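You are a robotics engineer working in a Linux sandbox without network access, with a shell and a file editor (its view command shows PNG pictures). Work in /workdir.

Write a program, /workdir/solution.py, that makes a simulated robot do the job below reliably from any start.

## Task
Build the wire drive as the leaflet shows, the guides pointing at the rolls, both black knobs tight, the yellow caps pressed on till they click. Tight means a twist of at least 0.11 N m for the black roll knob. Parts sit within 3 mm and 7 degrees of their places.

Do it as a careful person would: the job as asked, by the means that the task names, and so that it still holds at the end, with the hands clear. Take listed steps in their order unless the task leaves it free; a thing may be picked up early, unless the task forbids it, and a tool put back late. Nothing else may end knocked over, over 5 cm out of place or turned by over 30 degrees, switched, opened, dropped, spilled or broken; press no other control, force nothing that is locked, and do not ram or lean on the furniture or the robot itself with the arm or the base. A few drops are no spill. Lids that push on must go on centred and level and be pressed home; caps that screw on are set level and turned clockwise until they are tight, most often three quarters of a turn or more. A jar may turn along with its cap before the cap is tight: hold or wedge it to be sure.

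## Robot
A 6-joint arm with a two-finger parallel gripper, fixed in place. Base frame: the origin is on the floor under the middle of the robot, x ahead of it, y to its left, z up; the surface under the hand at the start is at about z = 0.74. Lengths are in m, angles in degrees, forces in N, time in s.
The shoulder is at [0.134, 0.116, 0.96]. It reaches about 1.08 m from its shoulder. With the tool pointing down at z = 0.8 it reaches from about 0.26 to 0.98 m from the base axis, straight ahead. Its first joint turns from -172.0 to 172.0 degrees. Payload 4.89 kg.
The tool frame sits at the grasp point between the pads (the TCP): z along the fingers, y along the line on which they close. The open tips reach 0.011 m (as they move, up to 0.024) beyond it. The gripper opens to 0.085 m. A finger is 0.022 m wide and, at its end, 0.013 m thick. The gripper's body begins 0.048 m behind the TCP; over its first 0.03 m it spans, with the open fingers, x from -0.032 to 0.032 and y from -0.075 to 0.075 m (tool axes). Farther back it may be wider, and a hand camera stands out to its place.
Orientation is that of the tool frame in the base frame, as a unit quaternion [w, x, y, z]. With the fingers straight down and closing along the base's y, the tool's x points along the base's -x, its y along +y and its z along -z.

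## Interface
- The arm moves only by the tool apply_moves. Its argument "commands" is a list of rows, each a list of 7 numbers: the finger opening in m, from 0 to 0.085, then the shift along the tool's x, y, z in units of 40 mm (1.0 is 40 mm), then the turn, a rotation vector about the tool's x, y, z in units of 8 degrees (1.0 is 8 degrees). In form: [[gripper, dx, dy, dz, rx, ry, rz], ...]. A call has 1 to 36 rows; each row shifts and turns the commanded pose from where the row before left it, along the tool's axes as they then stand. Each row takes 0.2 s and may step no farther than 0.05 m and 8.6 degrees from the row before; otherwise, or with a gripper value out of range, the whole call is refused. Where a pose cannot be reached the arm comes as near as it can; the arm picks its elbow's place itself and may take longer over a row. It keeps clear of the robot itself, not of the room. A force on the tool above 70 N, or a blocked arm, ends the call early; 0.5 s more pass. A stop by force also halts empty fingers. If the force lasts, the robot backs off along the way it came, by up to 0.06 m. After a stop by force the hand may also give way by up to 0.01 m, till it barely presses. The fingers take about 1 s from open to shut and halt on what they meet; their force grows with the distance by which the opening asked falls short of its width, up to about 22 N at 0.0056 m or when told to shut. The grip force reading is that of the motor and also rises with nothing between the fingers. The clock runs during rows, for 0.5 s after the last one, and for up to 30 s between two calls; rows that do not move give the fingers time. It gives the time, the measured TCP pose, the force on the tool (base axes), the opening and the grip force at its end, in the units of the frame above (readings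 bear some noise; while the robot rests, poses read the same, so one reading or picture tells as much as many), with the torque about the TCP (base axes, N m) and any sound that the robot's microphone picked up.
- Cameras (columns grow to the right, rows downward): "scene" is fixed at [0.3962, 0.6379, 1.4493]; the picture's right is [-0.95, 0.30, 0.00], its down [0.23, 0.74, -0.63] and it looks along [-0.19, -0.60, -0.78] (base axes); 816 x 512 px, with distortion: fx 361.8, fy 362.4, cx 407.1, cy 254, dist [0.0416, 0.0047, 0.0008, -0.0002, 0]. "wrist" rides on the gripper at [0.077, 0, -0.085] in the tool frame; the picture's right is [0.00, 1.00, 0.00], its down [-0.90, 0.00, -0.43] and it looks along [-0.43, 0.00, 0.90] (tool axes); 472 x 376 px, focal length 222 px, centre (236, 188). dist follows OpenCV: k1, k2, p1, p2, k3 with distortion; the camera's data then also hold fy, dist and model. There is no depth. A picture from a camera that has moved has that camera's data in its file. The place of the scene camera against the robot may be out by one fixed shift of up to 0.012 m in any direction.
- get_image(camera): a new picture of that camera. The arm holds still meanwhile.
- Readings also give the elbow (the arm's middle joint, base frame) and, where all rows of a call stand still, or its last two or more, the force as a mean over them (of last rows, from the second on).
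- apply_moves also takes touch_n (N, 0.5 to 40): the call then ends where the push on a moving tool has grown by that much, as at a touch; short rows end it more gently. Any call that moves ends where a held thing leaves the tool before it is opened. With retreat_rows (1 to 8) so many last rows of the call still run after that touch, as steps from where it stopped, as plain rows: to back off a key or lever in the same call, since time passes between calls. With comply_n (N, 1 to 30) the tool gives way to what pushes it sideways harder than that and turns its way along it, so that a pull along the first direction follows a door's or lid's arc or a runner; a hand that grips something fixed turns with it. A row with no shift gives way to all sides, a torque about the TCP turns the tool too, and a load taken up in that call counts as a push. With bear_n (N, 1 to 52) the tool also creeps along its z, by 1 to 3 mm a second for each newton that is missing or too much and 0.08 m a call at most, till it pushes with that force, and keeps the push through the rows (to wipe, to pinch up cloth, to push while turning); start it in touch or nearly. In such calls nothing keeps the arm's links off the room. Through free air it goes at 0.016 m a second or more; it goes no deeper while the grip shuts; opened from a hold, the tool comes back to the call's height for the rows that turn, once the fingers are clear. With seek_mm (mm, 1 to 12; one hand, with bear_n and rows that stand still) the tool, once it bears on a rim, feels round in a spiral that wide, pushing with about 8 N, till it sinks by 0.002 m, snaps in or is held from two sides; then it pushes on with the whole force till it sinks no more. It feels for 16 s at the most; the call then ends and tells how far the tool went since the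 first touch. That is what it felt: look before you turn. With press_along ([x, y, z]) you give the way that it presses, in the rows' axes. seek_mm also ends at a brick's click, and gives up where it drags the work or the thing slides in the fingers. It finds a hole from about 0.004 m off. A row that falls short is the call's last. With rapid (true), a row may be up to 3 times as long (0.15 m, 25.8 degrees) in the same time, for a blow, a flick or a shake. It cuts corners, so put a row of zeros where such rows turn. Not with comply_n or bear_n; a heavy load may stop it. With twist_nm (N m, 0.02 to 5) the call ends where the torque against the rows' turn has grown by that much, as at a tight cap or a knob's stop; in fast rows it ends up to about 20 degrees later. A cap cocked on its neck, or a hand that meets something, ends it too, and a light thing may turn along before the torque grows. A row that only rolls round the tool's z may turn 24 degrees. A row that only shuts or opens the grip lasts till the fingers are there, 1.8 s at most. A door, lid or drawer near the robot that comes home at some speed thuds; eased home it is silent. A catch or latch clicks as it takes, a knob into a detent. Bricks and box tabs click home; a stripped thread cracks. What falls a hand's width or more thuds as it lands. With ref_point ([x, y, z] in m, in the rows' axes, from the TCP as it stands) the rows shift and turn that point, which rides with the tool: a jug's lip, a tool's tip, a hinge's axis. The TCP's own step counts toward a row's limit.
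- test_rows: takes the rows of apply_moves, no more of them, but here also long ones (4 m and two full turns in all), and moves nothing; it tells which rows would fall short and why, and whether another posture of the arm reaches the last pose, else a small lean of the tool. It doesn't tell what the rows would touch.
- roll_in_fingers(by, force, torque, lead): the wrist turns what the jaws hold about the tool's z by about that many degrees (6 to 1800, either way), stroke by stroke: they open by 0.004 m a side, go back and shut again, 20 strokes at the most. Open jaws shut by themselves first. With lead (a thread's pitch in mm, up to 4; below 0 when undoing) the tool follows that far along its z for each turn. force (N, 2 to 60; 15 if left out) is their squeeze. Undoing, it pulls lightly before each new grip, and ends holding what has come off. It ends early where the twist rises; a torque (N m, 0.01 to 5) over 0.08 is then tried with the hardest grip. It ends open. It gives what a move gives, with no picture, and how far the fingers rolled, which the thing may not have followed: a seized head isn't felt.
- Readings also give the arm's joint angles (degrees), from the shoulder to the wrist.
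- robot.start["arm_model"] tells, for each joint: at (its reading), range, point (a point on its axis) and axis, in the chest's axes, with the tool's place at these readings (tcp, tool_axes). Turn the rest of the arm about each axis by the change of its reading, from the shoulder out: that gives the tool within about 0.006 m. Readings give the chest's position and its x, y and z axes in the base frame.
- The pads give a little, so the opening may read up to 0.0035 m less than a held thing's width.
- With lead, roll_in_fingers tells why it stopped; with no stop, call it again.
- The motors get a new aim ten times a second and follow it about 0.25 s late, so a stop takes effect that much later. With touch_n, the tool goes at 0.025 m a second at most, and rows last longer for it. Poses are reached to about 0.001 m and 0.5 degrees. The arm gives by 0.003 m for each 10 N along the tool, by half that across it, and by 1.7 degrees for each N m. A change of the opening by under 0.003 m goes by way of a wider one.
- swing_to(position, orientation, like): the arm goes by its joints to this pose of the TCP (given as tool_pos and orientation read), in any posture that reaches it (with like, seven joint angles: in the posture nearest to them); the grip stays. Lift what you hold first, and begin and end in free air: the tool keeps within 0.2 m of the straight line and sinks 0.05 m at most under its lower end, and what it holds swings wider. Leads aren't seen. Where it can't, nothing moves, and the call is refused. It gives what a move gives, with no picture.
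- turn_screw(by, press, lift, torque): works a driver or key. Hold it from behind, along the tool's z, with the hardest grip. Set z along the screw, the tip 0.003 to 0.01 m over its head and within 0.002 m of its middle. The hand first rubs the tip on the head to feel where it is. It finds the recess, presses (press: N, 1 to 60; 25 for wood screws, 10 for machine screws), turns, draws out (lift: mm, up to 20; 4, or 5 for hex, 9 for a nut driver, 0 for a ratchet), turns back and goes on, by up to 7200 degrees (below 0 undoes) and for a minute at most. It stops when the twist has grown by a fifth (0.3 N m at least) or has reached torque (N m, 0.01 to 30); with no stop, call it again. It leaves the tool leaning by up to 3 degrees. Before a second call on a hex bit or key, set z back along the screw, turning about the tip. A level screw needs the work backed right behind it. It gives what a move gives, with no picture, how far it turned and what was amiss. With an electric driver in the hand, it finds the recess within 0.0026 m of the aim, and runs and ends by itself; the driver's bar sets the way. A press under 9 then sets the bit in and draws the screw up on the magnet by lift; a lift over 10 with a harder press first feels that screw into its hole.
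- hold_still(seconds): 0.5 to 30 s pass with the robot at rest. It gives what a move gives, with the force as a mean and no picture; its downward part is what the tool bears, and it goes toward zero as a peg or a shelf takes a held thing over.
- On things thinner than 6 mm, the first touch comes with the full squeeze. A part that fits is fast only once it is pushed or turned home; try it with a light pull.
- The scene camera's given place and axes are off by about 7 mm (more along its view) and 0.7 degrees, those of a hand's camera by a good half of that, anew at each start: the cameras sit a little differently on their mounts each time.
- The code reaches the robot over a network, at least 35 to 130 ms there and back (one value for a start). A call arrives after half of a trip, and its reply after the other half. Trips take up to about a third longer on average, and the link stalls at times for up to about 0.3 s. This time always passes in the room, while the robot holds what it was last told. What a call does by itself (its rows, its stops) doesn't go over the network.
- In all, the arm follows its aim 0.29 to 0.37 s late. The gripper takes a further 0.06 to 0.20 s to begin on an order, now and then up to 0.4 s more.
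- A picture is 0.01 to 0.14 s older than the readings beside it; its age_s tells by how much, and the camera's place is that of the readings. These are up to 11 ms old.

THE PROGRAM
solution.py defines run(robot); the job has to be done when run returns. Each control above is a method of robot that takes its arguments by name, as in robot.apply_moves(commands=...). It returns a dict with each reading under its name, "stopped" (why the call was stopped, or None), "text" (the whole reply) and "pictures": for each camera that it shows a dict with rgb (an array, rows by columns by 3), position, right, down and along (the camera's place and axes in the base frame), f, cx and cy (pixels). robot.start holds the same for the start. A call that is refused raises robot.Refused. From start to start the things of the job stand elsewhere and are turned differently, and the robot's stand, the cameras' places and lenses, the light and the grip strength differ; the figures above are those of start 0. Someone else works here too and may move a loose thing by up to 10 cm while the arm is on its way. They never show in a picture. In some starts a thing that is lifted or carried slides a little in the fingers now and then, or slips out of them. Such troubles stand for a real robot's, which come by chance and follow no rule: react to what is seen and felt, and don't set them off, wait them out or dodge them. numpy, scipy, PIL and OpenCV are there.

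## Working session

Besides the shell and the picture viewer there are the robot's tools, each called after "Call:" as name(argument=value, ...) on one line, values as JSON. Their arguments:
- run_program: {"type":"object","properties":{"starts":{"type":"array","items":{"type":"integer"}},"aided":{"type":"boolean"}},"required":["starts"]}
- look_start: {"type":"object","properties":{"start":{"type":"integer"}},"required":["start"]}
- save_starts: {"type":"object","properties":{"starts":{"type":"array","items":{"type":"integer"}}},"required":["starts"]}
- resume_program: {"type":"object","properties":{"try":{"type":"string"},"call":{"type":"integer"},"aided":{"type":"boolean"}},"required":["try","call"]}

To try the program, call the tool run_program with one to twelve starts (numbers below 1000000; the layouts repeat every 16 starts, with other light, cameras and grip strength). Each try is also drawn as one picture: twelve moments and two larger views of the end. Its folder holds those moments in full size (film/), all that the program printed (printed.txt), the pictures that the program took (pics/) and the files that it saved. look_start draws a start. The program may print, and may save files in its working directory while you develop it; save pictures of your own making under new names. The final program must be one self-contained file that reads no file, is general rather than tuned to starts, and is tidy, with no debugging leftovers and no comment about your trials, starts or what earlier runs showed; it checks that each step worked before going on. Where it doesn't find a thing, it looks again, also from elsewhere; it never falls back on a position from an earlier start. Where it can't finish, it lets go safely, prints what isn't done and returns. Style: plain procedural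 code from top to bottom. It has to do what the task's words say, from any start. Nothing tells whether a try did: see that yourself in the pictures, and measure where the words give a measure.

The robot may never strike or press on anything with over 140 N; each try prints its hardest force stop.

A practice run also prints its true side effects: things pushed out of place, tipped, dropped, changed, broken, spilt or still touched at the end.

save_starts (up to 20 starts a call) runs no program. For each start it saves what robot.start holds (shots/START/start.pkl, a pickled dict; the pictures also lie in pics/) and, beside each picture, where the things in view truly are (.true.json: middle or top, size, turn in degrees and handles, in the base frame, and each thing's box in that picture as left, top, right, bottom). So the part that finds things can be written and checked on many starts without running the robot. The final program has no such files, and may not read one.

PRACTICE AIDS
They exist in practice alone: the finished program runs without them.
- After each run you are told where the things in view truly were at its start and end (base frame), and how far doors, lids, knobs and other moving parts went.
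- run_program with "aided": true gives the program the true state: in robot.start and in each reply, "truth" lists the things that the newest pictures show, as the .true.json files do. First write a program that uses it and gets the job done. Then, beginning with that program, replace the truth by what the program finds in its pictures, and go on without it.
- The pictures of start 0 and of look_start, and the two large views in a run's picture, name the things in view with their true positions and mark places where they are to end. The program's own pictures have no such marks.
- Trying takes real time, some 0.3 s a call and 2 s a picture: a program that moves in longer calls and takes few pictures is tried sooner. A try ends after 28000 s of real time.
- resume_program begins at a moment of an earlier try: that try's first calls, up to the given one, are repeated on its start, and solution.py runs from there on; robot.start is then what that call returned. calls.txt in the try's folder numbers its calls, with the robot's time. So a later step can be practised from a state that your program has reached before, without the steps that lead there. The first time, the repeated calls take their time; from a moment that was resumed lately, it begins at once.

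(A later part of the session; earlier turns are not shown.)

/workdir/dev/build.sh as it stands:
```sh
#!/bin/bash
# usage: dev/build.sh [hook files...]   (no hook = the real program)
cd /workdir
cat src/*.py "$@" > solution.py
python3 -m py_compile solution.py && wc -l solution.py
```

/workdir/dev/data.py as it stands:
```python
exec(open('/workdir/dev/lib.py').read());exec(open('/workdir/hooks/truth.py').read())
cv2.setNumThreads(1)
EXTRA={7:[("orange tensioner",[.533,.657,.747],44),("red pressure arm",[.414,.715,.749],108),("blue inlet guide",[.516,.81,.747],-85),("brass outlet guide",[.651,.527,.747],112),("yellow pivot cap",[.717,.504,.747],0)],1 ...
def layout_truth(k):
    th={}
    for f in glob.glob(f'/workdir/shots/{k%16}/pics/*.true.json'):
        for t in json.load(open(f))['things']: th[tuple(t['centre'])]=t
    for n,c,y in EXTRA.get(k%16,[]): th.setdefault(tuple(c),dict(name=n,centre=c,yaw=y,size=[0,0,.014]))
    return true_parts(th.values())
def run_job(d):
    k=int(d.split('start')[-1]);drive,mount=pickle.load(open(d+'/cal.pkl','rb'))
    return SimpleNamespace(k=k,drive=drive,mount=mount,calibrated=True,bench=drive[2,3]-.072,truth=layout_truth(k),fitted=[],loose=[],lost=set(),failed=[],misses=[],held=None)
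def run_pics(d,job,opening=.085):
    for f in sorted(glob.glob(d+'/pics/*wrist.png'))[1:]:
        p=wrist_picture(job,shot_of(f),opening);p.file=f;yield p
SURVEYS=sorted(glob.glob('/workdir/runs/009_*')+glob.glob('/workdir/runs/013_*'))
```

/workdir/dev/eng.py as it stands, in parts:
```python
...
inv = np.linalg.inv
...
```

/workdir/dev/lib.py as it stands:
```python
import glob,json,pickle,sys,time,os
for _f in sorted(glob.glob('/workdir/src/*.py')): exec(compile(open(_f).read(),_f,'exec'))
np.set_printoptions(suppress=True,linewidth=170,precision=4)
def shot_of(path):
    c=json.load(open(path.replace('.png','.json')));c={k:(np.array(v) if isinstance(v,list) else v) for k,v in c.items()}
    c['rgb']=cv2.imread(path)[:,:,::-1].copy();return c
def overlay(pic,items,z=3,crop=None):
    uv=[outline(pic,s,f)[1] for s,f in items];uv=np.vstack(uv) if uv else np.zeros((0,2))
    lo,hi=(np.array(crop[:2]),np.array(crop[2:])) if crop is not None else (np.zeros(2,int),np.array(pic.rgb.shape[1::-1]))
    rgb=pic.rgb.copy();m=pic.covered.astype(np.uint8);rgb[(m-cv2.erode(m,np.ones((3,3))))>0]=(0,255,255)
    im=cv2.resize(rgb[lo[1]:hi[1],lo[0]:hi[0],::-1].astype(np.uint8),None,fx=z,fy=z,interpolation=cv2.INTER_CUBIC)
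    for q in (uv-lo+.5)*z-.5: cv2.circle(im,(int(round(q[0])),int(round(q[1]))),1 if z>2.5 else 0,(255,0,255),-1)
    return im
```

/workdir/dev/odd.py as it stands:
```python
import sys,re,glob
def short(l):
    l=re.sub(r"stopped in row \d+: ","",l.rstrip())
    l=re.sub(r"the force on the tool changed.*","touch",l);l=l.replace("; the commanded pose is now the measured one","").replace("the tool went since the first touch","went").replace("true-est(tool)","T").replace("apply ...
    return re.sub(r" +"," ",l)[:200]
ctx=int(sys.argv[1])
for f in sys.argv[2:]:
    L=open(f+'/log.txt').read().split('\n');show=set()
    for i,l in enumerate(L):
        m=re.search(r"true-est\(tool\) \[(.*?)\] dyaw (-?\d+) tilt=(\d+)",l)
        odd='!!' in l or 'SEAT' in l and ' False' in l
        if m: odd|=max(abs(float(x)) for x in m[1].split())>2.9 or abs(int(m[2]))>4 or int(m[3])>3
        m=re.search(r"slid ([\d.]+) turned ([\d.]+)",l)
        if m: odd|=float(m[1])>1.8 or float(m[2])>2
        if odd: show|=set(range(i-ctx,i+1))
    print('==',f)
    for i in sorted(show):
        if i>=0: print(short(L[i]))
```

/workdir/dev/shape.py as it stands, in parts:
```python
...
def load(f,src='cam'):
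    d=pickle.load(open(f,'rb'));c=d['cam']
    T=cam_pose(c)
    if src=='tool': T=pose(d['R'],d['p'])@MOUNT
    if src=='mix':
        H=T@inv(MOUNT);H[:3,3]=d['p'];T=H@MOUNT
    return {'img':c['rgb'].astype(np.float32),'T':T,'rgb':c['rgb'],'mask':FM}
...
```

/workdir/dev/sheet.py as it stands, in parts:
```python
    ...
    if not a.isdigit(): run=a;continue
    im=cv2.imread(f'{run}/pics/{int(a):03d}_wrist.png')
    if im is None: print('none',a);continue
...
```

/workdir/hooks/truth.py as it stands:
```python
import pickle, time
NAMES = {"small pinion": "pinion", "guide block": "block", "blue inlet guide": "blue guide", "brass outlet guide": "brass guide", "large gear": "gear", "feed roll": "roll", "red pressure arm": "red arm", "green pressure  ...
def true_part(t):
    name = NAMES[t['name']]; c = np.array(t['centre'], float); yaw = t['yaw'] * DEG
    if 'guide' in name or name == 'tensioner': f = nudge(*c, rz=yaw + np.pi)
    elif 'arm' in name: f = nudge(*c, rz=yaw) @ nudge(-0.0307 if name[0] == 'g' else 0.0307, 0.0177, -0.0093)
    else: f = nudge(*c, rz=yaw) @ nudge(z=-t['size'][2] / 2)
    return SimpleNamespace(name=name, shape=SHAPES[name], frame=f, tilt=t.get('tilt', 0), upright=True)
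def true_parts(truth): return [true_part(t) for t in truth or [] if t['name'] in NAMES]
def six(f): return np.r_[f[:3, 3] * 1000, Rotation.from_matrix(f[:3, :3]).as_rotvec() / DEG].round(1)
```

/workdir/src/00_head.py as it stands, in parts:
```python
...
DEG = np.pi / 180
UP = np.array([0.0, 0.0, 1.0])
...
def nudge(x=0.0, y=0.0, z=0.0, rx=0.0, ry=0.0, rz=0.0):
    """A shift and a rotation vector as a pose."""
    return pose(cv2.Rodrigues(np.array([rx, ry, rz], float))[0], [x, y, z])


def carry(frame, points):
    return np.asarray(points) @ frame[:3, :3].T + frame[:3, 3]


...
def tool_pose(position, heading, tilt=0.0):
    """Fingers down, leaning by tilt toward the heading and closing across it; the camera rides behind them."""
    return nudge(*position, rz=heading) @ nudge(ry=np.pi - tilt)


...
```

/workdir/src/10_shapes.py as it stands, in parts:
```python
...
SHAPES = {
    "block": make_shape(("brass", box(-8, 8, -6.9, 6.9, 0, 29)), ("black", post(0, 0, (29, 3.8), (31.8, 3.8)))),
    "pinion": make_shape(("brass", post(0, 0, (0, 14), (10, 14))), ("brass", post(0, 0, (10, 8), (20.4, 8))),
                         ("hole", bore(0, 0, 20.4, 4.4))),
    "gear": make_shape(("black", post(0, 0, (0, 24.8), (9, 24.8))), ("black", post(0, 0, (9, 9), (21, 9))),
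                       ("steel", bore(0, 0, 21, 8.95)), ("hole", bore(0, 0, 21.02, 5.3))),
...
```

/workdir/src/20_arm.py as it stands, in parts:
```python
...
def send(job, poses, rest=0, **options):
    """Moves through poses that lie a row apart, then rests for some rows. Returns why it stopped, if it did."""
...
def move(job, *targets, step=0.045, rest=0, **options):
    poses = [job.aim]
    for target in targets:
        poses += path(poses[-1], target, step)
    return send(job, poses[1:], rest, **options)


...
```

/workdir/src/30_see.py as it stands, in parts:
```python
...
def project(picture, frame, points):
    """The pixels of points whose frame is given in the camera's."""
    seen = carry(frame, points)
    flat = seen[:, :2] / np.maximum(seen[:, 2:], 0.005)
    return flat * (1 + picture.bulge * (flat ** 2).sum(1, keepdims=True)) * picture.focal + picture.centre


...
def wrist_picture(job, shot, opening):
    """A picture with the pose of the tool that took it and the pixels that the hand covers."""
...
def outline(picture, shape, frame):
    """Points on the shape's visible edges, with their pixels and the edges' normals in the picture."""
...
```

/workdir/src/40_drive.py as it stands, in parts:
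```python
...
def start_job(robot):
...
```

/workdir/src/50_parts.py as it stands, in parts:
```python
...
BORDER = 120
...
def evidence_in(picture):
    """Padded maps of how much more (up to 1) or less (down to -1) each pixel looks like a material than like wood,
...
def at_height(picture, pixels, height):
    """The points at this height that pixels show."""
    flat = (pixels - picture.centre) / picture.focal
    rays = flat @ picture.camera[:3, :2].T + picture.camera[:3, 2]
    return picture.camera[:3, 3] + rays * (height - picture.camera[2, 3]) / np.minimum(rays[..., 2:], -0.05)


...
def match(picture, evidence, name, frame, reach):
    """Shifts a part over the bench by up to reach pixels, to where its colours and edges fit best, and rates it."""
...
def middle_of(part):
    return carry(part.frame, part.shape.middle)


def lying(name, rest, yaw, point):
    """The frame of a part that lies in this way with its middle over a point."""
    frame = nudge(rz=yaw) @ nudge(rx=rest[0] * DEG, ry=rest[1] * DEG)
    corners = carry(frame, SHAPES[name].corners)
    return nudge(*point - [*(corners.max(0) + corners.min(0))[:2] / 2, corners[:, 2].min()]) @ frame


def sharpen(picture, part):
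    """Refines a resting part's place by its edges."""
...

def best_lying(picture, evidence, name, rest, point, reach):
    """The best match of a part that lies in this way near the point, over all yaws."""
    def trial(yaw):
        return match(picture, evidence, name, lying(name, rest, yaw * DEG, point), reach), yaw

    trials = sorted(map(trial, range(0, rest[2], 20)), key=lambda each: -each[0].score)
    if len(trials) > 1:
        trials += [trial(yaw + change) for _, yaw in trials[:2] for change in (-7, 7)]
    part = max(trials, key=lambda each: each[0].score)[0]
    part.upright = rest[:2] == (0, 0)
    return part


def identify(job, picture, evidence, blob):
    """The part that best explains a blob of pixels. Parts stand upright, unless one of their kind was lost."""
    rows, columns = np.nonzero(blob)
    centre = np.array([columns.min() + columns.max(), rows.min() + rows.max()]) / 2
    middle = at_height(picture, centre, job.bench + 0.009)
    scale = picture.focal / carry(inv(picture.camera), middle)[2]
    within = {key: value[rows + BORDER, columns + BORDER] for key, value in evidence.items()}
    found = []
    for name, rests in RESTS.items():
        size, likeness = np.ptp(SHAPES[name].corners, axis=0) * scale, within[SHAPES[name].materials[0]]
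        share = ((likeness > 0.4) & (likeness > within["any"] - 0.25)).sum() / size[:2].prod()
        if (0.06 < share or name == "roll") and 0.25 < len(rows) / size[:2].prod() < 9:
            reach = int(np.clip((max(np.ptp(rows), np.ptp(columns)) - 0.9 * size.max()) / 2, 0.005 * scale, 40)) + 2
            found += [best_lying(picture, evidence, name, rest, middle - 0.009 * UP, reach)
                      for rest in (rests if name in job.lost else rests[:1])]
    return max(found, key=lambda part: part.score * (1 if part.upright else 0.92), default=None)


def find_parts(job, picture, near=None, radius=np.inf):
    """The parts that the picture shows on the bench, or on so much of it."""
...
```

View /workdir/v/a.png

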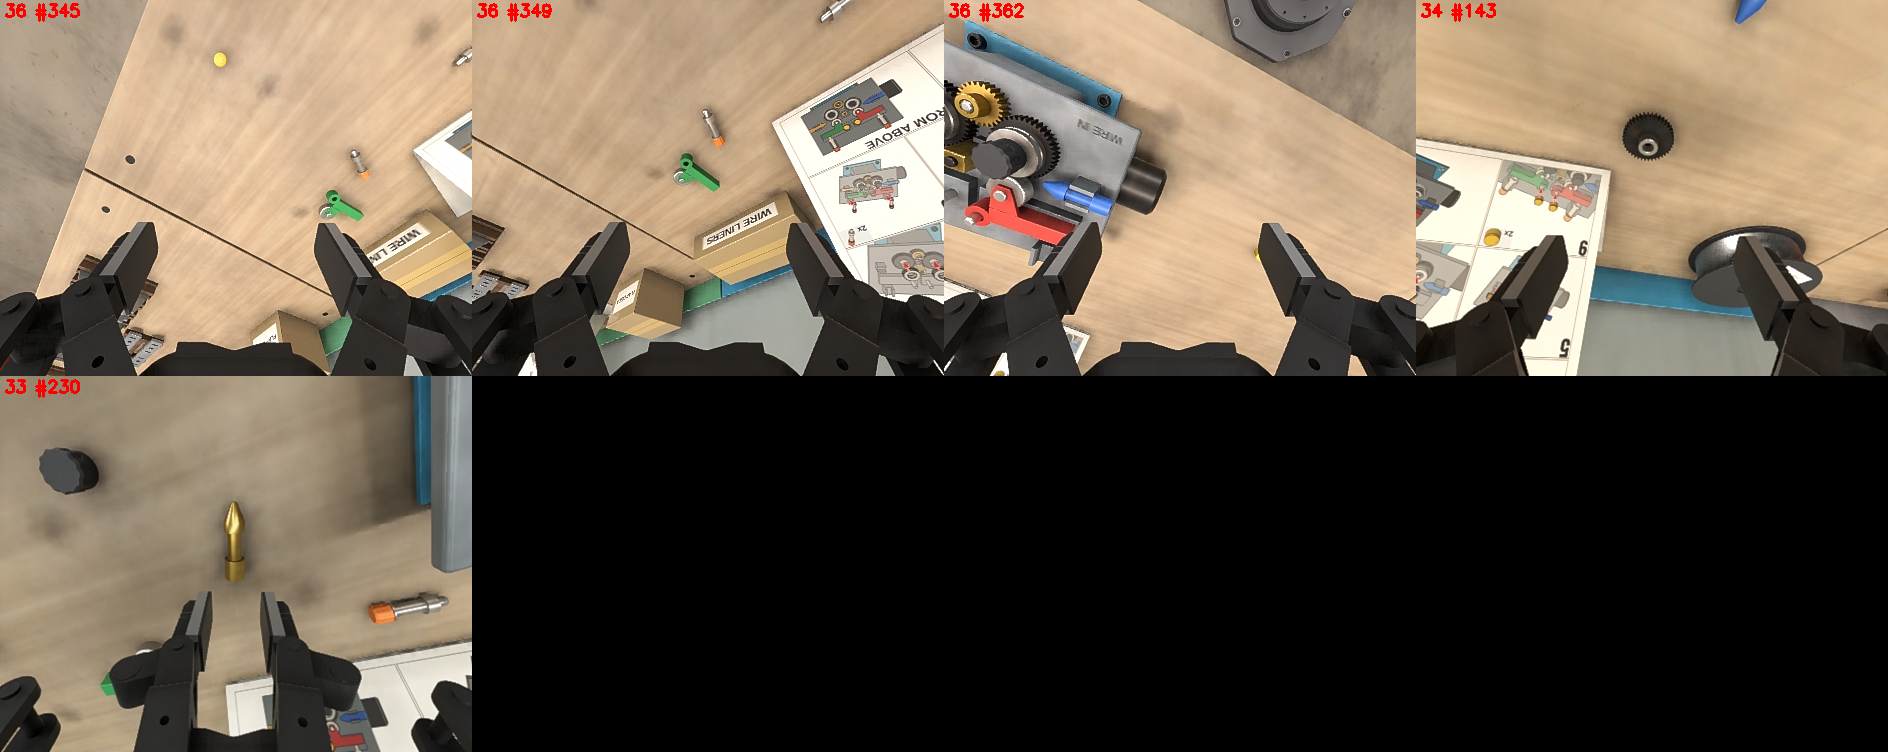

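```bash
cd /workdir && ls runs/015_start36/pics/*wrist.png | wc -l; ls runs/015_start36/pics | grep png | tr '\n' ' ' | sed 's/_wrist.png//g' | cut -c1-900; echo; python3 -c "
import pickle;e=pickle.load(open('runs/015_start36/ev.pkl','rb'))['ev'];print(len(e),[x['n'] for x in e])" | cut -c1-900; sed -n 1,30p runs/015_start36/calls.txt | tr '\n' ';'
```

```text
180
000_scene.png 000 003 006 009 011 014 017 019 022 025 028 031 034 037 040 044 047 053 056 066 070 072 078 081 087 090 093 098 102 108 112 114 119 122 129 132 135 140 144 151 155 157 162 166 172 176 178 183 187 194 198 200 204 212 214 218 220 222 226 229 239 242 244 250 254 271 274 276 281 284 304 307 309 314 317 322 326 328 330 332 334 336 338 341 343 345 347 349 351 353 355 357 359 362 364 366 368 370 372 374 376 378 380 382 384 387 389 391 393 395 397 399 402 404 411 416 418 420 422 424 426 429 431 433 435 437 439 441 443 445 447 449 452 454 456 458 460 462 464 466 468 470 472 474 476 479 481 483 485 487 489 491 493 495 497 499 501 503 506 508 510 512 514 516 518 520 522 524 526 528 530 533 535 537 539 541 543 545 547 549 

179 [2, 4, 6, 8, 10, 12, 14, 16, 18, 20, 22, 24, 26, 28, 31, 33, 38, 41, 49, 52, 54, 59, 62, 67, 70, 72, 77, 80, 86, 89, 91, 95, 98, 104, 107, 109, 114, 117, 124, 127, 129, 134, 137, 143, 146, 148, 153, 156, 163, 166, 168, 172, 179, 181, 184, 186, 188, 192, 195, 203, 206, 208, 214, 217, 231, 234, 236, 241, 244, 260, 263, 265, 270, 273, 278, 281, 283, 285, 287, 289, 291, 293, 295, 297, 299, 301, 303, 305, 307, 309, 311, 313, 315, 317, 319, 321, 323, 325, 327, 329, 331, 333, 335, 337, 339, 341, 343, 345, 347, 349, 351, 354, 356, 362, 367, 369, 371, 373, 375, 377, 379, 381, 383, 385, 387, 389, 391, 393, 395, 397, 399, 401, 403, 405, 407, 409, 411, 413, 415, 417, 419, 421, 423, 425, 427, 429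, 431, 433, 435, 437, 439, 441, 443, 445, 447, 449, 451, 453, 455, 457, 459, 461, 463, 465, 467, 469, 471, 473, 475, 477, 479, 481, 483, 485, 487, 489, 491, 493, 495]
1 13.6 s apply_moves;2 13.7 s get_image;3 18.8 s apply_moves;4 18.9 s get_image;5 23.9 s apply_moves;6 23.9 s get_image;7 26.6 s apply_moves;8 26.6 s get_image;9 33.0 s apply_moves;10 33.1 s get_image;11 39.2 s apply_moves;12 39.3 s get_image;13 42.7 s apply_moves;14 42.8 s get_image;15 51.1 s apply_moves;16 51.2 s get_image;17 59.6 s apply_moves;18 59.7 s get_image;19 65.1 s apply_moves;20 65.2 s get_image;21 71.4 s apply_moves;22 71.5 s get_image;23 78.8 s apply_moves;24 78.9 s get_image;25 85.1 s apply_moves;26 85.2 s get_image;27 90.5 s apply_moves;28 90.6 s get_image;29 98.0 s apply_moves;30 100.8 s apply_moves;
```

```bash
cd /workdir && cat > dev/sheet.py <<'E'
import sys,cv2,glob,pickle,numpy as np
# sheet.py run n n n ... (call numbers of the log); n:x,y crops 156x124 at 3x
tiles=[];run=None
for a in sys.argv[1:]:
    if not a[0].isdigit():
        run=a;ns=[e['n'] for e in pickle.load(open(run+'/ev.pkl','rb'))['ev']];fs=sorted(glob.glob(run+'/pics/*wrist.png'),key=lambda f:int(f.split('/')[-1].split('_')[0]))[1:];continue
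    n=int(a.split(':')[0]);i=next(i for i,m in enumerate(ns) if m>=n);im=cv2.imread(fs[i])
    if ':' in a:
        x,y=map(int,a.split(':')[1].split(','));im=cv2.resize(im[max(y-62,0):y+63,max(x-78,0):x+79],(472,376),interpolation=cv2.INTER_CUBIC)
    cv2.putText(im,f"{run.split('start')[-1]} #{ns[i]}",(4,16),0,.55,(0,0,255),2);tiles.append(im)
n=min(4,len(tiles));tiles+=[tiles[0]*0]*(-len(tiles)%n)
cv2.imwrite('/workdir/v/a.png',np.vstack([np.hstack(tiles[i:i+n]) for i in range(0,len(tiles),n)]))
E
cat >> dev/data.py <<'E'
def events(d):
    """yield (job, event, picture) of a logged run"""
    D=pickle.load(open(d+'/ev.pkl','rb'));fs=sorted(glob.glob(d+'/pics/*wrist.png'),key=lambda f:int(f.split('/')[-1].split('_')[0]))[1:]
    for e,f in zip(D['ev'],fs):
        job=SimpleNamespace(k=int(d.split('start')[-1]),drive=D['drive'],mount=D['mount'],calibrated=True,bench=D['drive'][2,3]-.072,loose=[],lost=set(),failed=[],misses=[],held=None,at=e['at'],
            fitted=[SimpleNamespace(name=n,shape=SHAPES[n],frame=fr) for n,fr in e['fitted']])
        e['pic']=lambda job=job,f=f,e=e:wrist_picture(job,shot_of(f),e['opening']);e['file']=f
        yield job,e
def event(d,n): return next((j,e) for j,e in events(d) if e['n']>=n)
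E
python3 dev/sheet.py runs/015_start36 345 349 362 367 runs/015_start34 113 141 runs/015_start33 230:236,170 runs/015_start32 189:236,170 170:236,170 runs/015_start33 179:236,200 runs/015_start34 314:236,200 326
```

```text
(no output)
```

View /workdir/v/a.png

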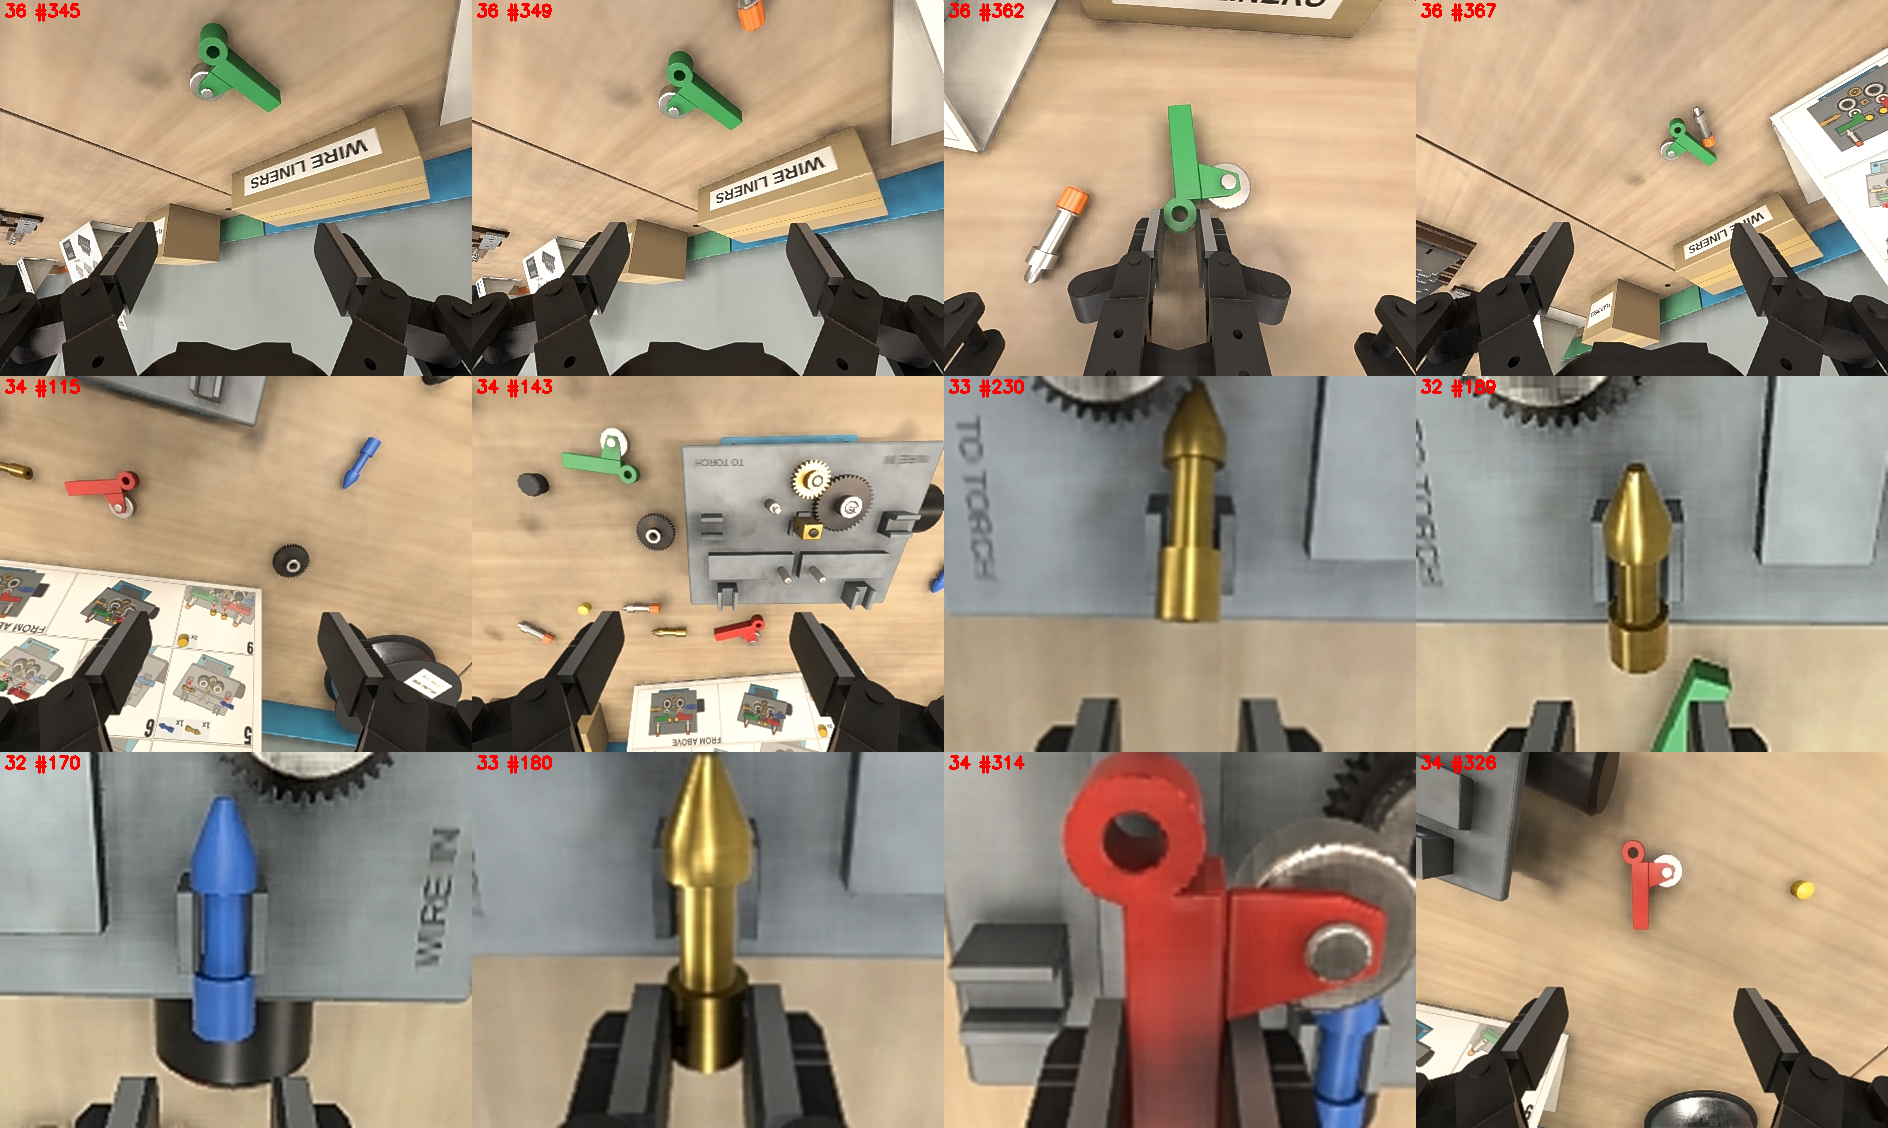

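```bash
cd /workdir && cat > dev/dbg.py <<'E'
exec(open('/workdir/dev/data.py').read())
_id=identify;tiles=[]
def identify(job,picture,evidence,blob):
    r=_id(job,picture,evidence,blob);ys,xs=np.nonzero(blob)
    if r and r.fill>.1: sharpen(picture,r);print('   blob',blob.sum(),(int(xs.mean()),int(ys.mean())),r.name,r.upright,f"f{r.fill:.2f} c{r.clutter:.2f} v{r.seen:.2f} s{r.support:.2f}",(carry(inv(job.drive),middle_of(r))*1000).round())
    return r
for a in sys.argv[1:]:
    if not a[0].isdigit(): run=a;continue
    job,e=event(run,int(a.split(':')[0]));pic=e['pic']();print(e['n'],e['tags'][-3:])
    if ':' in a: job.lost={a.split(':')[1]}
    P=find_parts(job,pic)
    T=[t for t in true_parts(e['truth']) if t.frame[2,3]<.8]
    ev=evidence_in(pic)['any'][BORDER:-BORDER,BORDER:-BORDER]
    im=overlay(pic,[(p.shape,inv(pic.camera)@p.frame) for p in P],z=2)
    for t in T:
        for q in outline(pic,t.shape,inv(pic.camera)@t.frame)[1]: cv2.circle(im,(int(q[0]*2+.5),int(q[1]*2+.5)),0,(255,255,0),-1)
    tiles.append(np.hstack([im,cv2.cvtColor(cv2.resize(np.uint8(np.clip(ev,-1,1)*127+128),None,fx=2,fy=2),cv2.COLOR_GRAY2BGR)]))
cv2.imwrite('v/a.png',np.vstack(tiles))
E
OMP_NUM_THREADS=1 python3 dev/dbg.py runs/015_start36 345
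```

```text
345 ['locate', 'inspect', 'look_at']
   blob 4569 (228, 71) green arm True f0.25 c0.21 v1.00 s0.13 [389. 277. -63.]
   blob 1137 (205, 82) roll True f0.14 c0.41 v1.00 s0.24 [419. 263. -66.]
   blob 2785 (458, 62) roll True f0.53 c0.43 v0.45 s0.10 [268. 430. -66.]
   blob 1960 (459, 47) roll True f0.52 c0.56 v0.36 s0.14 [266. 397. -66.]
```

View /workdir/v/a.png

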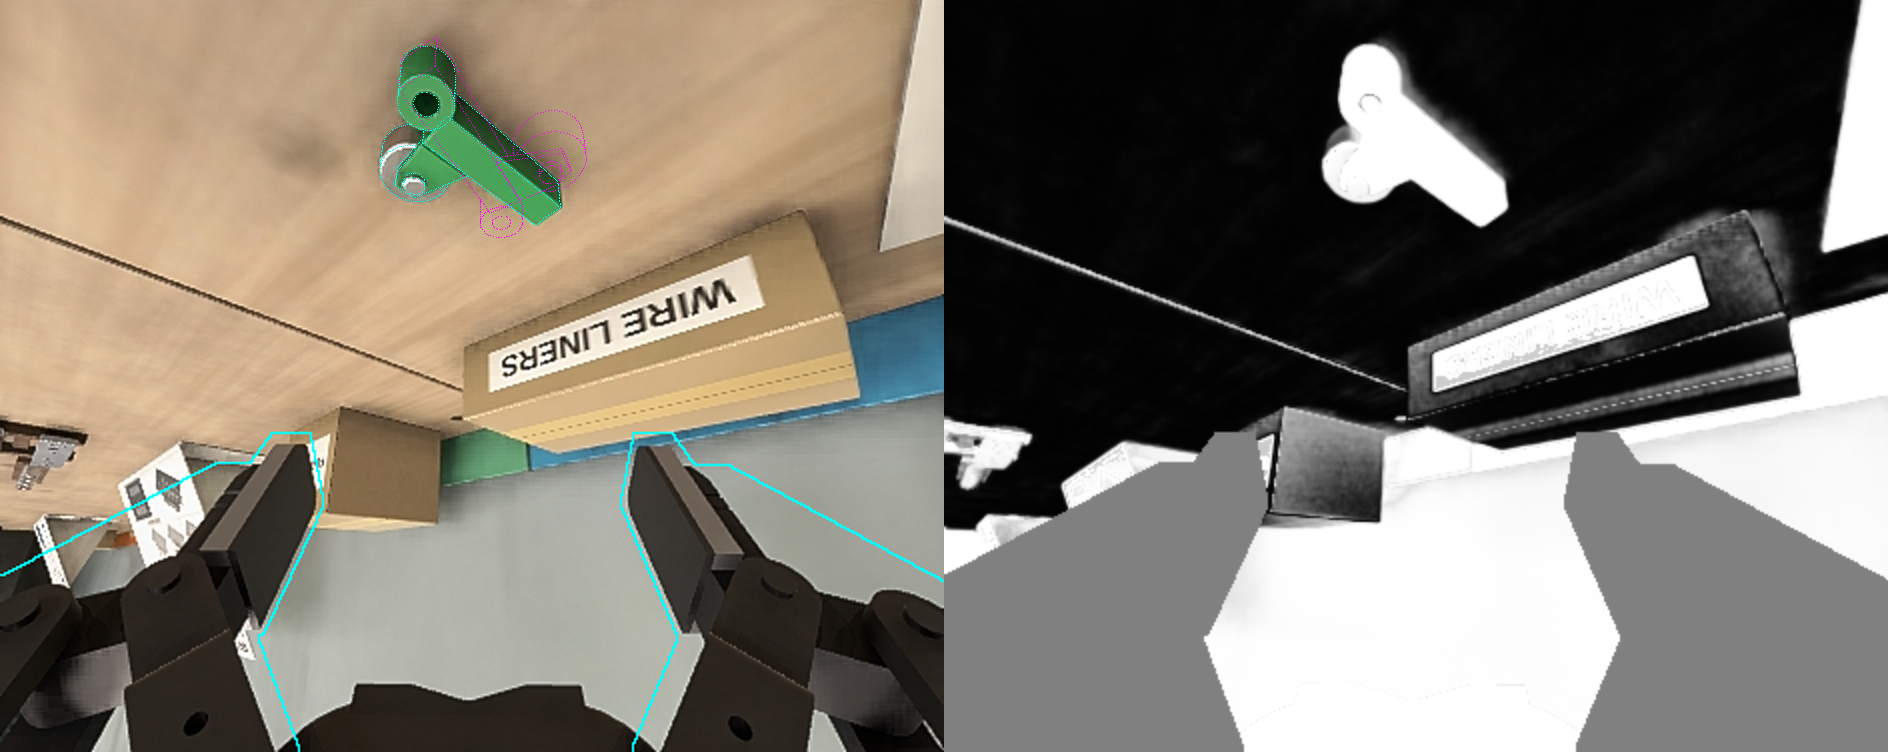

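```bash
cd /workdir && python3 - <<'E'
s=open('src/50_parts.py').read()
a=s.index('def best_lying(');b=s.index('def identify(')
s=s[:a]+'''def best_lying(job, picture, evidence, name, rest, centre, reach):
    """The best match of a part that lies in this way round a pixel, over all yaws."""
    def trial(yaw):
        frame = lying(name, rest, yaw * DEG, at_height(picture, centre, job.bench))
        pixels = project(picture, inv(picture.camera) @ frame, SHAPES[name].corners)
        wanted, now = at_height(picture, np.array([centre, (pixels.min(0) + pixels.max(0)) / 2]), job.bench + 0.009)
        return match(picture, evidence, name, nudge(*wanted - now) @ frame, reach)

    def retrial(part, turn):
        middle = middle_of(part)
        return match(picture, evidence, name, nudge(*middle, rz=turn * DEG) @ nudge(*-middle) @ part.frame, 4)

    trials = sorted(map(trial, range(0, rest[2], 20)), key=lambda part: -part.score)[:2]
    trials = [retrial(part, turn) for part in trials for turn in ((0, -7, 7) if rest[2] > 1 else (0,))]
    best = max(trials, key=lambda part: part.score)
    best.upright = rest[:2] == (0, 0)
    return best


'''+s[b:]
s=s.replace("best_lying(picture, evidence, name, rest, middle - 0.009 * UP, reach)","best_lying(job, picture, evidence, name, rest, centre, reach)")
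s=s.replace("reach = int(np.clip((max(np.ptp(rows), np.ptp(columns)) - 0.9 * size.max()) / 2, 0.005 * scale, 40)) + 2","reach = int(np.clip(abs(max(np.ptp(rows), np.ptp(columns)) - size.max()) / 2, 0.005 * scale, 36)) + 2")
open('src/50_parts.py','w').write(s)
E
OMP_NUM_THREADS=1 python3 dev/dbg.py runs/015_start36 345 349 367
cat > hooks/h6.py <<'E'
def run(robot):
    np.set_printoptions(suppress=True, linewidth=200)
    job = start_job(robot)
    home = tool_pose([.6, 0, .98], .3)
    move(job, home, rest=3)
    def err(): return (job.at[:3, 3] - job.aim[:3, 3]) * 1000
    def series(tag, f, n=14):
        E = []
        for i in range(n): f(i); E.append(err())
        E = np.array(E); print(tag, 'sd', E.std(0).round(2), 'step sd', np.diff(E, axis=0).std(0).round(2), '\n  x', E[:, 0].round(1), '\n  y', E[:, 1].round(1), '\n  z', E[:, 2].round(1))
    series('rest2', lambda i: send(job, [], rest=2))
    series('updown10 rest2', lambda i: move(job, nudge(z=.01 * (i % 2 == 0)) @ home, step=.005, rest=2))
    series('down2 touch', lambda i: move(job, nudge(z=-.002 * (i + 1)) @ home, step=.005, touch_n=5))
    series('side.5', lambda i: move(job, nudge(x=.0005 * (i + 1), z=-.028) @ home, rest=2))
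    series('down10 slow', lambda i: move(job, nudge(z=-.028 + .01 * (i % 2 == 0)) @ home, step=.001, rest=2))
    series('down.2', lambda i: move(job, nudge(z=-.028 - .0002 * (i + 1)) @ home, rest=2))
E
dev/build.sh hooks/h6.py
```

```text
345 ['locate', 'inspect', 'look_at']
   blob 4569 (228, 71) green arm True f0.69 c0.07 v1.00 s0.65 [410. 275. -63.]
   blob 2785 (458, 62) roll True f0.51 c0.47 v0.54 s0.13 [272. 437. -66.]
   blob 1960 (459, 47) roll True f0.52 c0.61 v0.40 s0.15 [267. 403. -66.]
349 ['locate', 'inspect', 'look_at']
   blob 6289 (440, 72) roll True f0.50 c0.81 v0.98 s0.08 [268. 421. -66.]
   blob 3794 (222, 92) green arm True f0.70 c0.04 v1.00 s0.66 [410. 275. -63.]
   blob 4872 (439, 59) roll True f0.49 c0.78 v0.96 s0.08 [266. 400. -66.]
   blob 864 (278, 14) tensioner True f0.45 c0.04 v0.32 s0.32 [334. 230. -65.]
367 ['do_step', 'recover', 'look_at']
   blob 2268 (273, 139) green arm True f0.69 c0.08 v1.00 s0.71 [364. 238. -63.]
   blob 559 (287, 123) tensioner True f0.54 c0.18 v1.00 s0.57 [327. 230. -65.]
   blob 1083 (369, 119) roll True f0.22 c0.20 v1.00 s0.26 [249. 305. -66.]
   blob 952 (383, 171) knob True f0.55 c0.21 v1.00 s0.30 [279. 442. -63.]
   blob 630 (378, 163) roll True f0.12 c0.30 v1.00 s0.14 [265. 401. -66.]
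   blob 453 (155, 216) roll True f0.13 c0.06 v0.15 s0.46 [616. 191. -66.]
   blob 515 (130, 203) roll True f0.14 c0.06 v0.14 s0.43 [617. 190. -66.]
   blob 599 (105, 190) roll True f0.15 c0.07 v0.14 s0.42 [616. 188. -66.]
1311 solution.py
```

Call:
run_program(starts=[0], aided=true)

```text
start 0: the program ran to its end; ended at 138 s after 85 calls; force stops 0; side effects: none; picture: runs/016_start0/film.png
truly, at the start (base frame, m): small pinion middle [0.543, 0.122, 0.75], turned -98.0 degrees; guide block middle [0.526, 0.182, 0.756], turned 26.0 degrees; blue inlet guide middle [0.845, 0.142, 0.747], turned 168.0 degrees; brass outlet guide middle [0.77, -0.167, 0.747], turned -81.0 degrees; large gear middle [0.807, 0.029, 0.751], turned -55.0 degrees; feed roll middle [0.605, 0.306, 0.746], turned -50.0 degrees; red pressure arm middle [0.704, 0.24, 0.749], turned 32.0 degrees; orange tensioner middle [0.694, -0.315, 0.747], turned 23.0 degrees; large gear middle [0.821, -0.073, 0.751], turned -70.0 degrees; feed roll middle [0.552, -0.236, 0.746], turned 30.0 degrees; green pressure arm middle [0.674, -0.186, 0.749], turned 70.0 degrees; orange tensioner middle [0.885, -0.115, 0.747], turned 88.0 degrees; black roll knob middle [0.671, 0.369, 0.749], turned 170.0 degrees; yellow pivot cap middle [0.569, 0.397, 0.747], turned 51.0 degrees; black roll knob middle [0.695, -0.379, 0.749], turned 150.0 degrees; yellow pivot cap middle [0.78, -0.295, 0.747], turned -38.0 degrees
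truly, at the end (base frame, m): small pinion middle [0.543, 0.122, 0.75], turned -98.0 degrees; guide block middle [0.526, 0.182, 0.756], turned 26.0 degrees; blue inlet guide middle [0.845, 0.142, 0.747], turned 168.0 degrees; brass outlet guide middle [0.77, -0.167, 0.747], turned -81.0 degrees; large gear middle [0.807, 0.029, 0.751], turned -55.0 degrees; feed roll middle [0.605, 0.306, 0.746], turned -50.0 degrees; red pressure arm middle [0.704, 0.24, 0.749], turned 32.0 degrees; orange tensioner middle [0.694, -0.315, 0.747], turned 23.0 degrees; large gear middle [0.821, -0.073, 0.751], turned -70.0 degrees; feed roll middle [0.552, -0.236, 0.746], turned 30.0 degrees; green pressure arm middle [0.674, -0.186, 0.749], turned 70.0 degrees; orange tensioner middle [0.885, -0.115, 0.747], turned 88.0 degrees; black roll knob middle [0.671, 0.369, 0.749], turned 170.0 degrees; yellow pivot cap middle [0.569, 0.397, 0.747], turned 51.0 degrees; black roll knob middle [0.695, -0.379, 0.749], turned 150.0 degrees; yellow pivot cap middle [0.78, -0.295, 0.747], turned -38.0 degrees
rest2 sd [0.   0.03 0.  ] step sd [0.   0.04 0.  ] 
  x [0.9 0.9 0.9 0.9 0.9 0.9 0.9 0.9 0.9 0.9 0.9 0.9 0.9 0.9] 
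  y [1.  1.  0.9 1.  1.  1.  1.  1.  1.  1.  1.  1.  1.  1. ] 
  z [0.5 0.5 0.5 0.5 0.5 0.5 0.5 0.5 0.5 0.5 0.5 0.5 0.5 0.5]
updown10 rest2 sd [0.46 0.83 0.6 ] step sd [0.74 1.14 0.82] 
  x [-0.2  0.3 -0.2  0.5 -0.8 -0.4  0.4  0.2 -0.9  0.1 -0.1  0.4 -0.2  0.7] 
  y [ 0.9  0.   1.1  0.  -0.8 -1.2  0.8 -0.2  0.4  0.  -0.8 -2.   0.3  0.1] 
  z [ 0.2 -1.   0.4  0.7 -0.1 -0.8 -1.  -0.7  0.3  0.3 -0.8 -0.2 -0.5  0.7]
down2 touch sd [0.54 0.39 0.5 ] step sd [0.74 0.56 0.6 ] 
  x [-0.2 -0.3 -0.3 -0.6  1.1  0.   0.  -1.1 -0.8 -1.1 -0.1  0.1 -0.5 -0.1] 
  y [ 0.4  0.5  0.5  0.6  1.2  0.1  0.6  0.7  0.7  0.8  0.4  0.5 -0.6  0.3] 
  z [-0.2 -0.1 -0.4 -0.1 -1.3  0.3  0.2  0.2  0.2  0.1  0.4  0.8  0.4  0.7]
side.5 sd [0.46 0.42 0.26] step sd [0.5  0.54 0.27] 
  x [-0.6 -0.5 -0.1 -0.3  0.3 -0.3  0.2  0.9  0.4 -0.1  0.2  1.   0.5  0.1] 
  y [ 0.3  0.2 -0.2  0.8  0.6  0.6  0.3 -0.2  0.9  0.9  0.6  0.3  0.4  1.4] 
  z [ 0.8 -0.1  0.   0.2 -0.1 -0.1 -0.2 -0.1 -0.1  0.  -0.1 -0.3 -0.3 -0.2]
down10 slow sd [0.42 0.5  0.27] step sd [0.57 0.67 0.36] 
  x [-0.4  0.1 -0.2  0.6  0.6 -0.8 -0.7  0.1  0.5 -0.1 -0.3 -0.1  0.  -0.2] 
  y [1.9 0.7 1.8 1.1 1.  0.5 1.4 1.4 2.3 1.5 1.6 1.9 1.9 1.9] 
  z [-0.2  0.6  0.5  0.9  0.6  0.2  0.7  0.3  0.4  0.2  0.4  0.1  0.3  0.1]
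down.2 sd [0.45 0.41 0.46] step sd [0.3  0.43 0.65] 
  x [-0.2 -0.2 -0.2 -0.2 -0.5 -0.5 -0.2 -0.1  0.  -0.1  0.8  0.8  0.8  0.4] 
  y [1.9 1.9 1.9 1.9 1.1 1.1 2.1 2.1 2.4 2.2 2.1 1.3 1.3 1.5] 
  z [ 0.3  0.5  0.7  0.9  0.5  0.7 -0.3 -0.1  1.3  0.4  0.9  0.2  0.4 -0.4]
```

```bash
cd /workdir
cat > dev/stat.py <<'E'
import sys,re,collections,numpy as np
S=collections.defaultdict(lambda:collections.defaultdict(list))
for f in sys.argv[1:]:
    name=None;holds=[]
    for l in open(f+'/log.txt'):
        m=re.search(r"inspect ([a-z ]+?)\*? \[",l)
        if m: name=m[1];holds=[]
        m=re.search(r"slid ([\d.]+) turned ([\d.]+) s([\d.]+) op([\d.]+)",l)
        if m:
            holds.append(list(map(float,m.groups())))
            if len(holds)==2: S[name]['slid'].append(holds[1][0]);S[name]['turn'].append(holds[1][1]);S[name]['ratio'].append(holds[1][2]/max(holds[0][2],.01));S[name]['op'].append(holds[1][3])
        m=re.search(r"lowered \[(.*?)\]",l)
        if m: S[name]['h'].append(float(m[1].split()[2]))
        m=re.search(r"SEAT ([a-z ]+) (True|False) s([\d.]+) \[(.*?)\]",l)
        if m: v=list(map(float,m[4].split()));S[m[1]]['sup'].append(float(m[3]));S[m[1]]['z'].append(v[2]);S[m[1]]['yaw'].append(v[3]);S[m[1]]['xy'].append(np.hypot(*v[:2]))
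for n,d in S.items(): print(f"{n:12}",*[f"{k} {min(v):.2g}/{np.median(v):.3g}/{max(v):.2g} " for k,v in d.items()])
E
python3 dev/stat.py runs/015_*; grep -h -A3 "snap" runs/015_start4[13]/log.txt | cut -c1-200 | head -14; grep -h "roll_in\|twist_nm" runs/015_start43/log.txt | cut -c1-220
```

```text
block        slid 0.1/0.25/1  turn 0/0.1/0.5  ratio 0.82/0.974/1.1  op 14/14.1/16  h -0.2/0.05/1.1  sup 0.48/0.53/0.68  z -0.5/0.25/0.6  yaw -0.7/0.4/0.5  xy 0.14/0.316/0.5 
pinion       slid 0.1/0.1/0.1  turn 0/0.05/0.2  ratio 0.86/1.03/1.1  op 15/15.8/16  h -0.7/-0.3/0  sup 0.28/0.425/0.52  z -0.2/0.05/0.3  yaw -0/0/-0  xy 0.2/0.316/0.57 
gear         slid 0.1/0.2/0.4  turn 0.1/0.55/1.2  ratio 1/1.15/8.7  op 17/17.6/18  h -0.1/0.4/1  sup 0.51/0.58/0.67  z -0.4/0.3/0.9  yaw -0.1/0/0.1  xy 0.14/0.253/0.58 
roll         slid 0.1/0.25/0.5  turn 0/0.25/1.2  ratio 0.9/1.16/1.5  op 36/36.4/37  h -2/-0.1/0.6  sup 0.5/0.7/0.8  z -0.3/1/1.5  yaw -0.2/0/0.1  xy 0/0.552/1.1 
blue guide   slid 0.1/0.3/0.5  turn 0/0.1/0.3  ratio 0.88/1.04/1.2  op 14/14.4/14  h -1.2/-0.15/0.8  sup 0.41/0.475/0.56  z 0.1/0.5/0.7  yaw -0.7/-0.2/0.6  xy 0.1/0.424/0.63 
brass guide  slid 0.1/0.65/1.3  turn 0/0.3/0.4  ratio 0.9/1.19/1.5  op 14/14.4/15  h -1/-0.35/0.5  sup 0.18/0.47/0.57  z -0.3/0/0.7  yaw -1.1/0.3/1.3  xy 0.28/0.338/0.8 
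knob         slid 0/0.1/1.9  turn 0/0.1/0.3  ratio 0.82/0.948/1.1  op 24/24.9/25  h 6.3/6.8/7.3  sup 0.51/0.56/0.65  z 0.2/0.35/0.8  yaw -0.1/0/0.1  xy 0/0.224/0.32 
red arm      slid 0.4/0.6/1  turn 0/0.1/0.8  ratio 0.84/0.949/1.1  op 15/15.7/16  h 0.6/1.15/1.6  sup 0.38/0.54/0.65  z 0.4/0.85/1.5  yaw -0.2/0.35/0.9  xy 0.22/0.316/0.82 
green arm    slid 0.2/0.6/0.9  turn 0.1/0.2/0.3  ratio 0.89/0.976/1.1  op 15/15.5/16  h 0.7/0.9/1.8  sup 0.41/0.51/0.67  z -0/0.5/1.1  yaw -1.4/-0.5/0.8  xy 0/0.361/0.82 
tensioner    slid 0.1/0.2/0.4  turn 0/0.2/0.5  ratio 0.89/1.12/1.4  op 14/14.8/15  h -1.1/0.3/0.9  sup 0.38/0.47/0.56  z -1.1/-0.55/-0.1  yaw -1/-0.25/1.1  xy 0.14/0.479/0.71 
cap          slid 0/0.2/0.3  turn 0/0.1/0.2  ratio 0.85/1.27/1.7  op 16/15.9/16  h 1.4/1.9/2.5  sup 0.55/0.66/0.78  z -0/0.35/0.8  yaw 0/0/0.1  xy 0.1/0.224/0.45 
1041.0 #388       apply_moves {'bear_n': 13} uv [-16.  63.  55.] op 0.0159 F [-2.1, 0.4, 11.2] heard: snap
1047.1 #391   SEAT cap True s0.63 [ 0.2 -0.1  0.2 -0. ] true-est(tool) [ 0.6 -0.7 -2.2] dyaw 0 tilt=0 cpu 88
1052.3 #394 inspect cap [-456.  118.] f0.73 s0.67 c0.00 v1.00 q10.7 -> cap [-456.  118.] f0.75 s0.57 c0.00 v1.00 q10.5 true-est(tool) [ 0.4  0.4 -1.2] dyaw 0 tilt=0
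1052.3 #394   grip FETCH t0 w16 o30 m16
--
1093.7 #421       apply_moves {'bear_n': 13} uv [16. 64. 54.] op 0.0156 F [-2.0, 1.6, 12.9] heard: snap
1099.8 #424   SEAT cap True s0.66 [ 0.3  0.2  0.6 -0. ] true-est(tool) [ 0.2  0.5 -2.2] dyaw 0 tilt=0 cpu 90
--
1067.7 #388       apply_moves {'bear_n': 13} uv [-17.  64.  54.] op 0.0155 F [-1.6, -1.8, 11.6] heard: snap
1074.1 #391   SEAT cap True s0.67 [ 0.2 -0.1  0.3  0. ] true-est(tool) [ 0.7  0.7 -2.2] dyaw 0 tilt=0 cpu 77
1078.3 #394 inspect cap [-228.    1.] f0.74 s0.66 c0.00 v1.00 q12.6 -> cap [-229.    1.] f0.80 s0.69 c0.00 v1.00 q13.2 true-est(tool) [-0.6  1.2 -1.2] dyaw 0 tilt=0
1078.3 #394   grip final t0 w16 o30 m17
--
1097.2 #407       apply_moves {'bear_n': 13} uv [15. 64. 53.] op 0.0156 F [0.6, -1.5, 12.9] heard: snap
 430.1 #222       roll_in_fingers {'by': 1800, 'force': 15, 'torque': 0.16, 'lead': 1.0} uv [-33.  -0.  61.] op 0.0377 F [1.3, 0.4, -0.3] fingers rolled: 1030.0 | strokes: 7
 498.4 #224       roll_in_fingers {'by': 1800, 'force': 15, 'torque': 0.16, 'lead': 1.0} uv [-33.   1.  58.] op 0.0377 F [-0.3, 0.0, -0.3] fingers rolled: 900.0 | strokes: 6
 565.0 #226       roll_in_fingers {'by': 1800, 'force': 15, 'torque': 0.16, 'lead': 1.0} uv [-33.   1.  57.] op 0.038 F [0.4, -0.6, -0.8] fingers rolled: 206.0 | strokes: 4 | stopped: the twist at the wrist rose to the t
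 603.7 #229       apply_moves {'twist_nm': 0.12} uv [-34.  -0.  56.] op 0.025 F [1.1, 0.3, -0.3] stopped in row 3: the torque grew by the amount asked; the commanded pose is now the measured one
 605.9 #231       roll_in_fingers {'by': 1800, 'force': 15, 'torque': 0.16, 'lead': 1.0} uv [-33.  -0.  57.] op 0.0376 F [0.4, -0.4, -0.2] fingers rolled: 0.0 | strokes: 2 | stopped: the twist at the wrist rose to the to
 621.4 #234       apply_moves {'twist_nm': 0.12} uv [-33.  -0.  57.] op 0.0251 F [-0.6, 0.7, 0.3] stopped in row 3: the torque grew by the amount asked; the commanded pose is now the measured one
 695.3 #277       roll_in_fingers {'by': 1800, 'force': 15, 'torque': 0.16, 'lead': 1.0} uv [31.  0. 61.] op 0.0375 F [-0.7, 0.3, 0.1] fingers rolled: 1100.0 | strokes: 7
 762.3 #279       roll_in_fingers {'by': 1800, 'force': 15, 'torque': 0.16, 'lead': 1.0} uv [31. -0. 58.] op 0.0375 F [0.6, 0.2, 0.5] fingers rolled: 900.0 | strokes: 6
 829.2 #282       roll_in_fingers {'by': 1800, 'force': 15, 'torque': 0.16, 'lead': 1.0} uv [31. -0. 57.] op 0.0375 F [0.5, 1.0, -0.2] fingers rolled: 128.0 | strokes: 3 | stopped: the twist at the wrist rose to the torq
 857.8 #285       apply_moves {'twist_nm': 0.12} uv [31.  0. 56.] op 0.0251 F [-0.3, 0.4, 0.1] stopped in row 3: the torque grew by the amount asked; the commanded pose is now the measured one
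```

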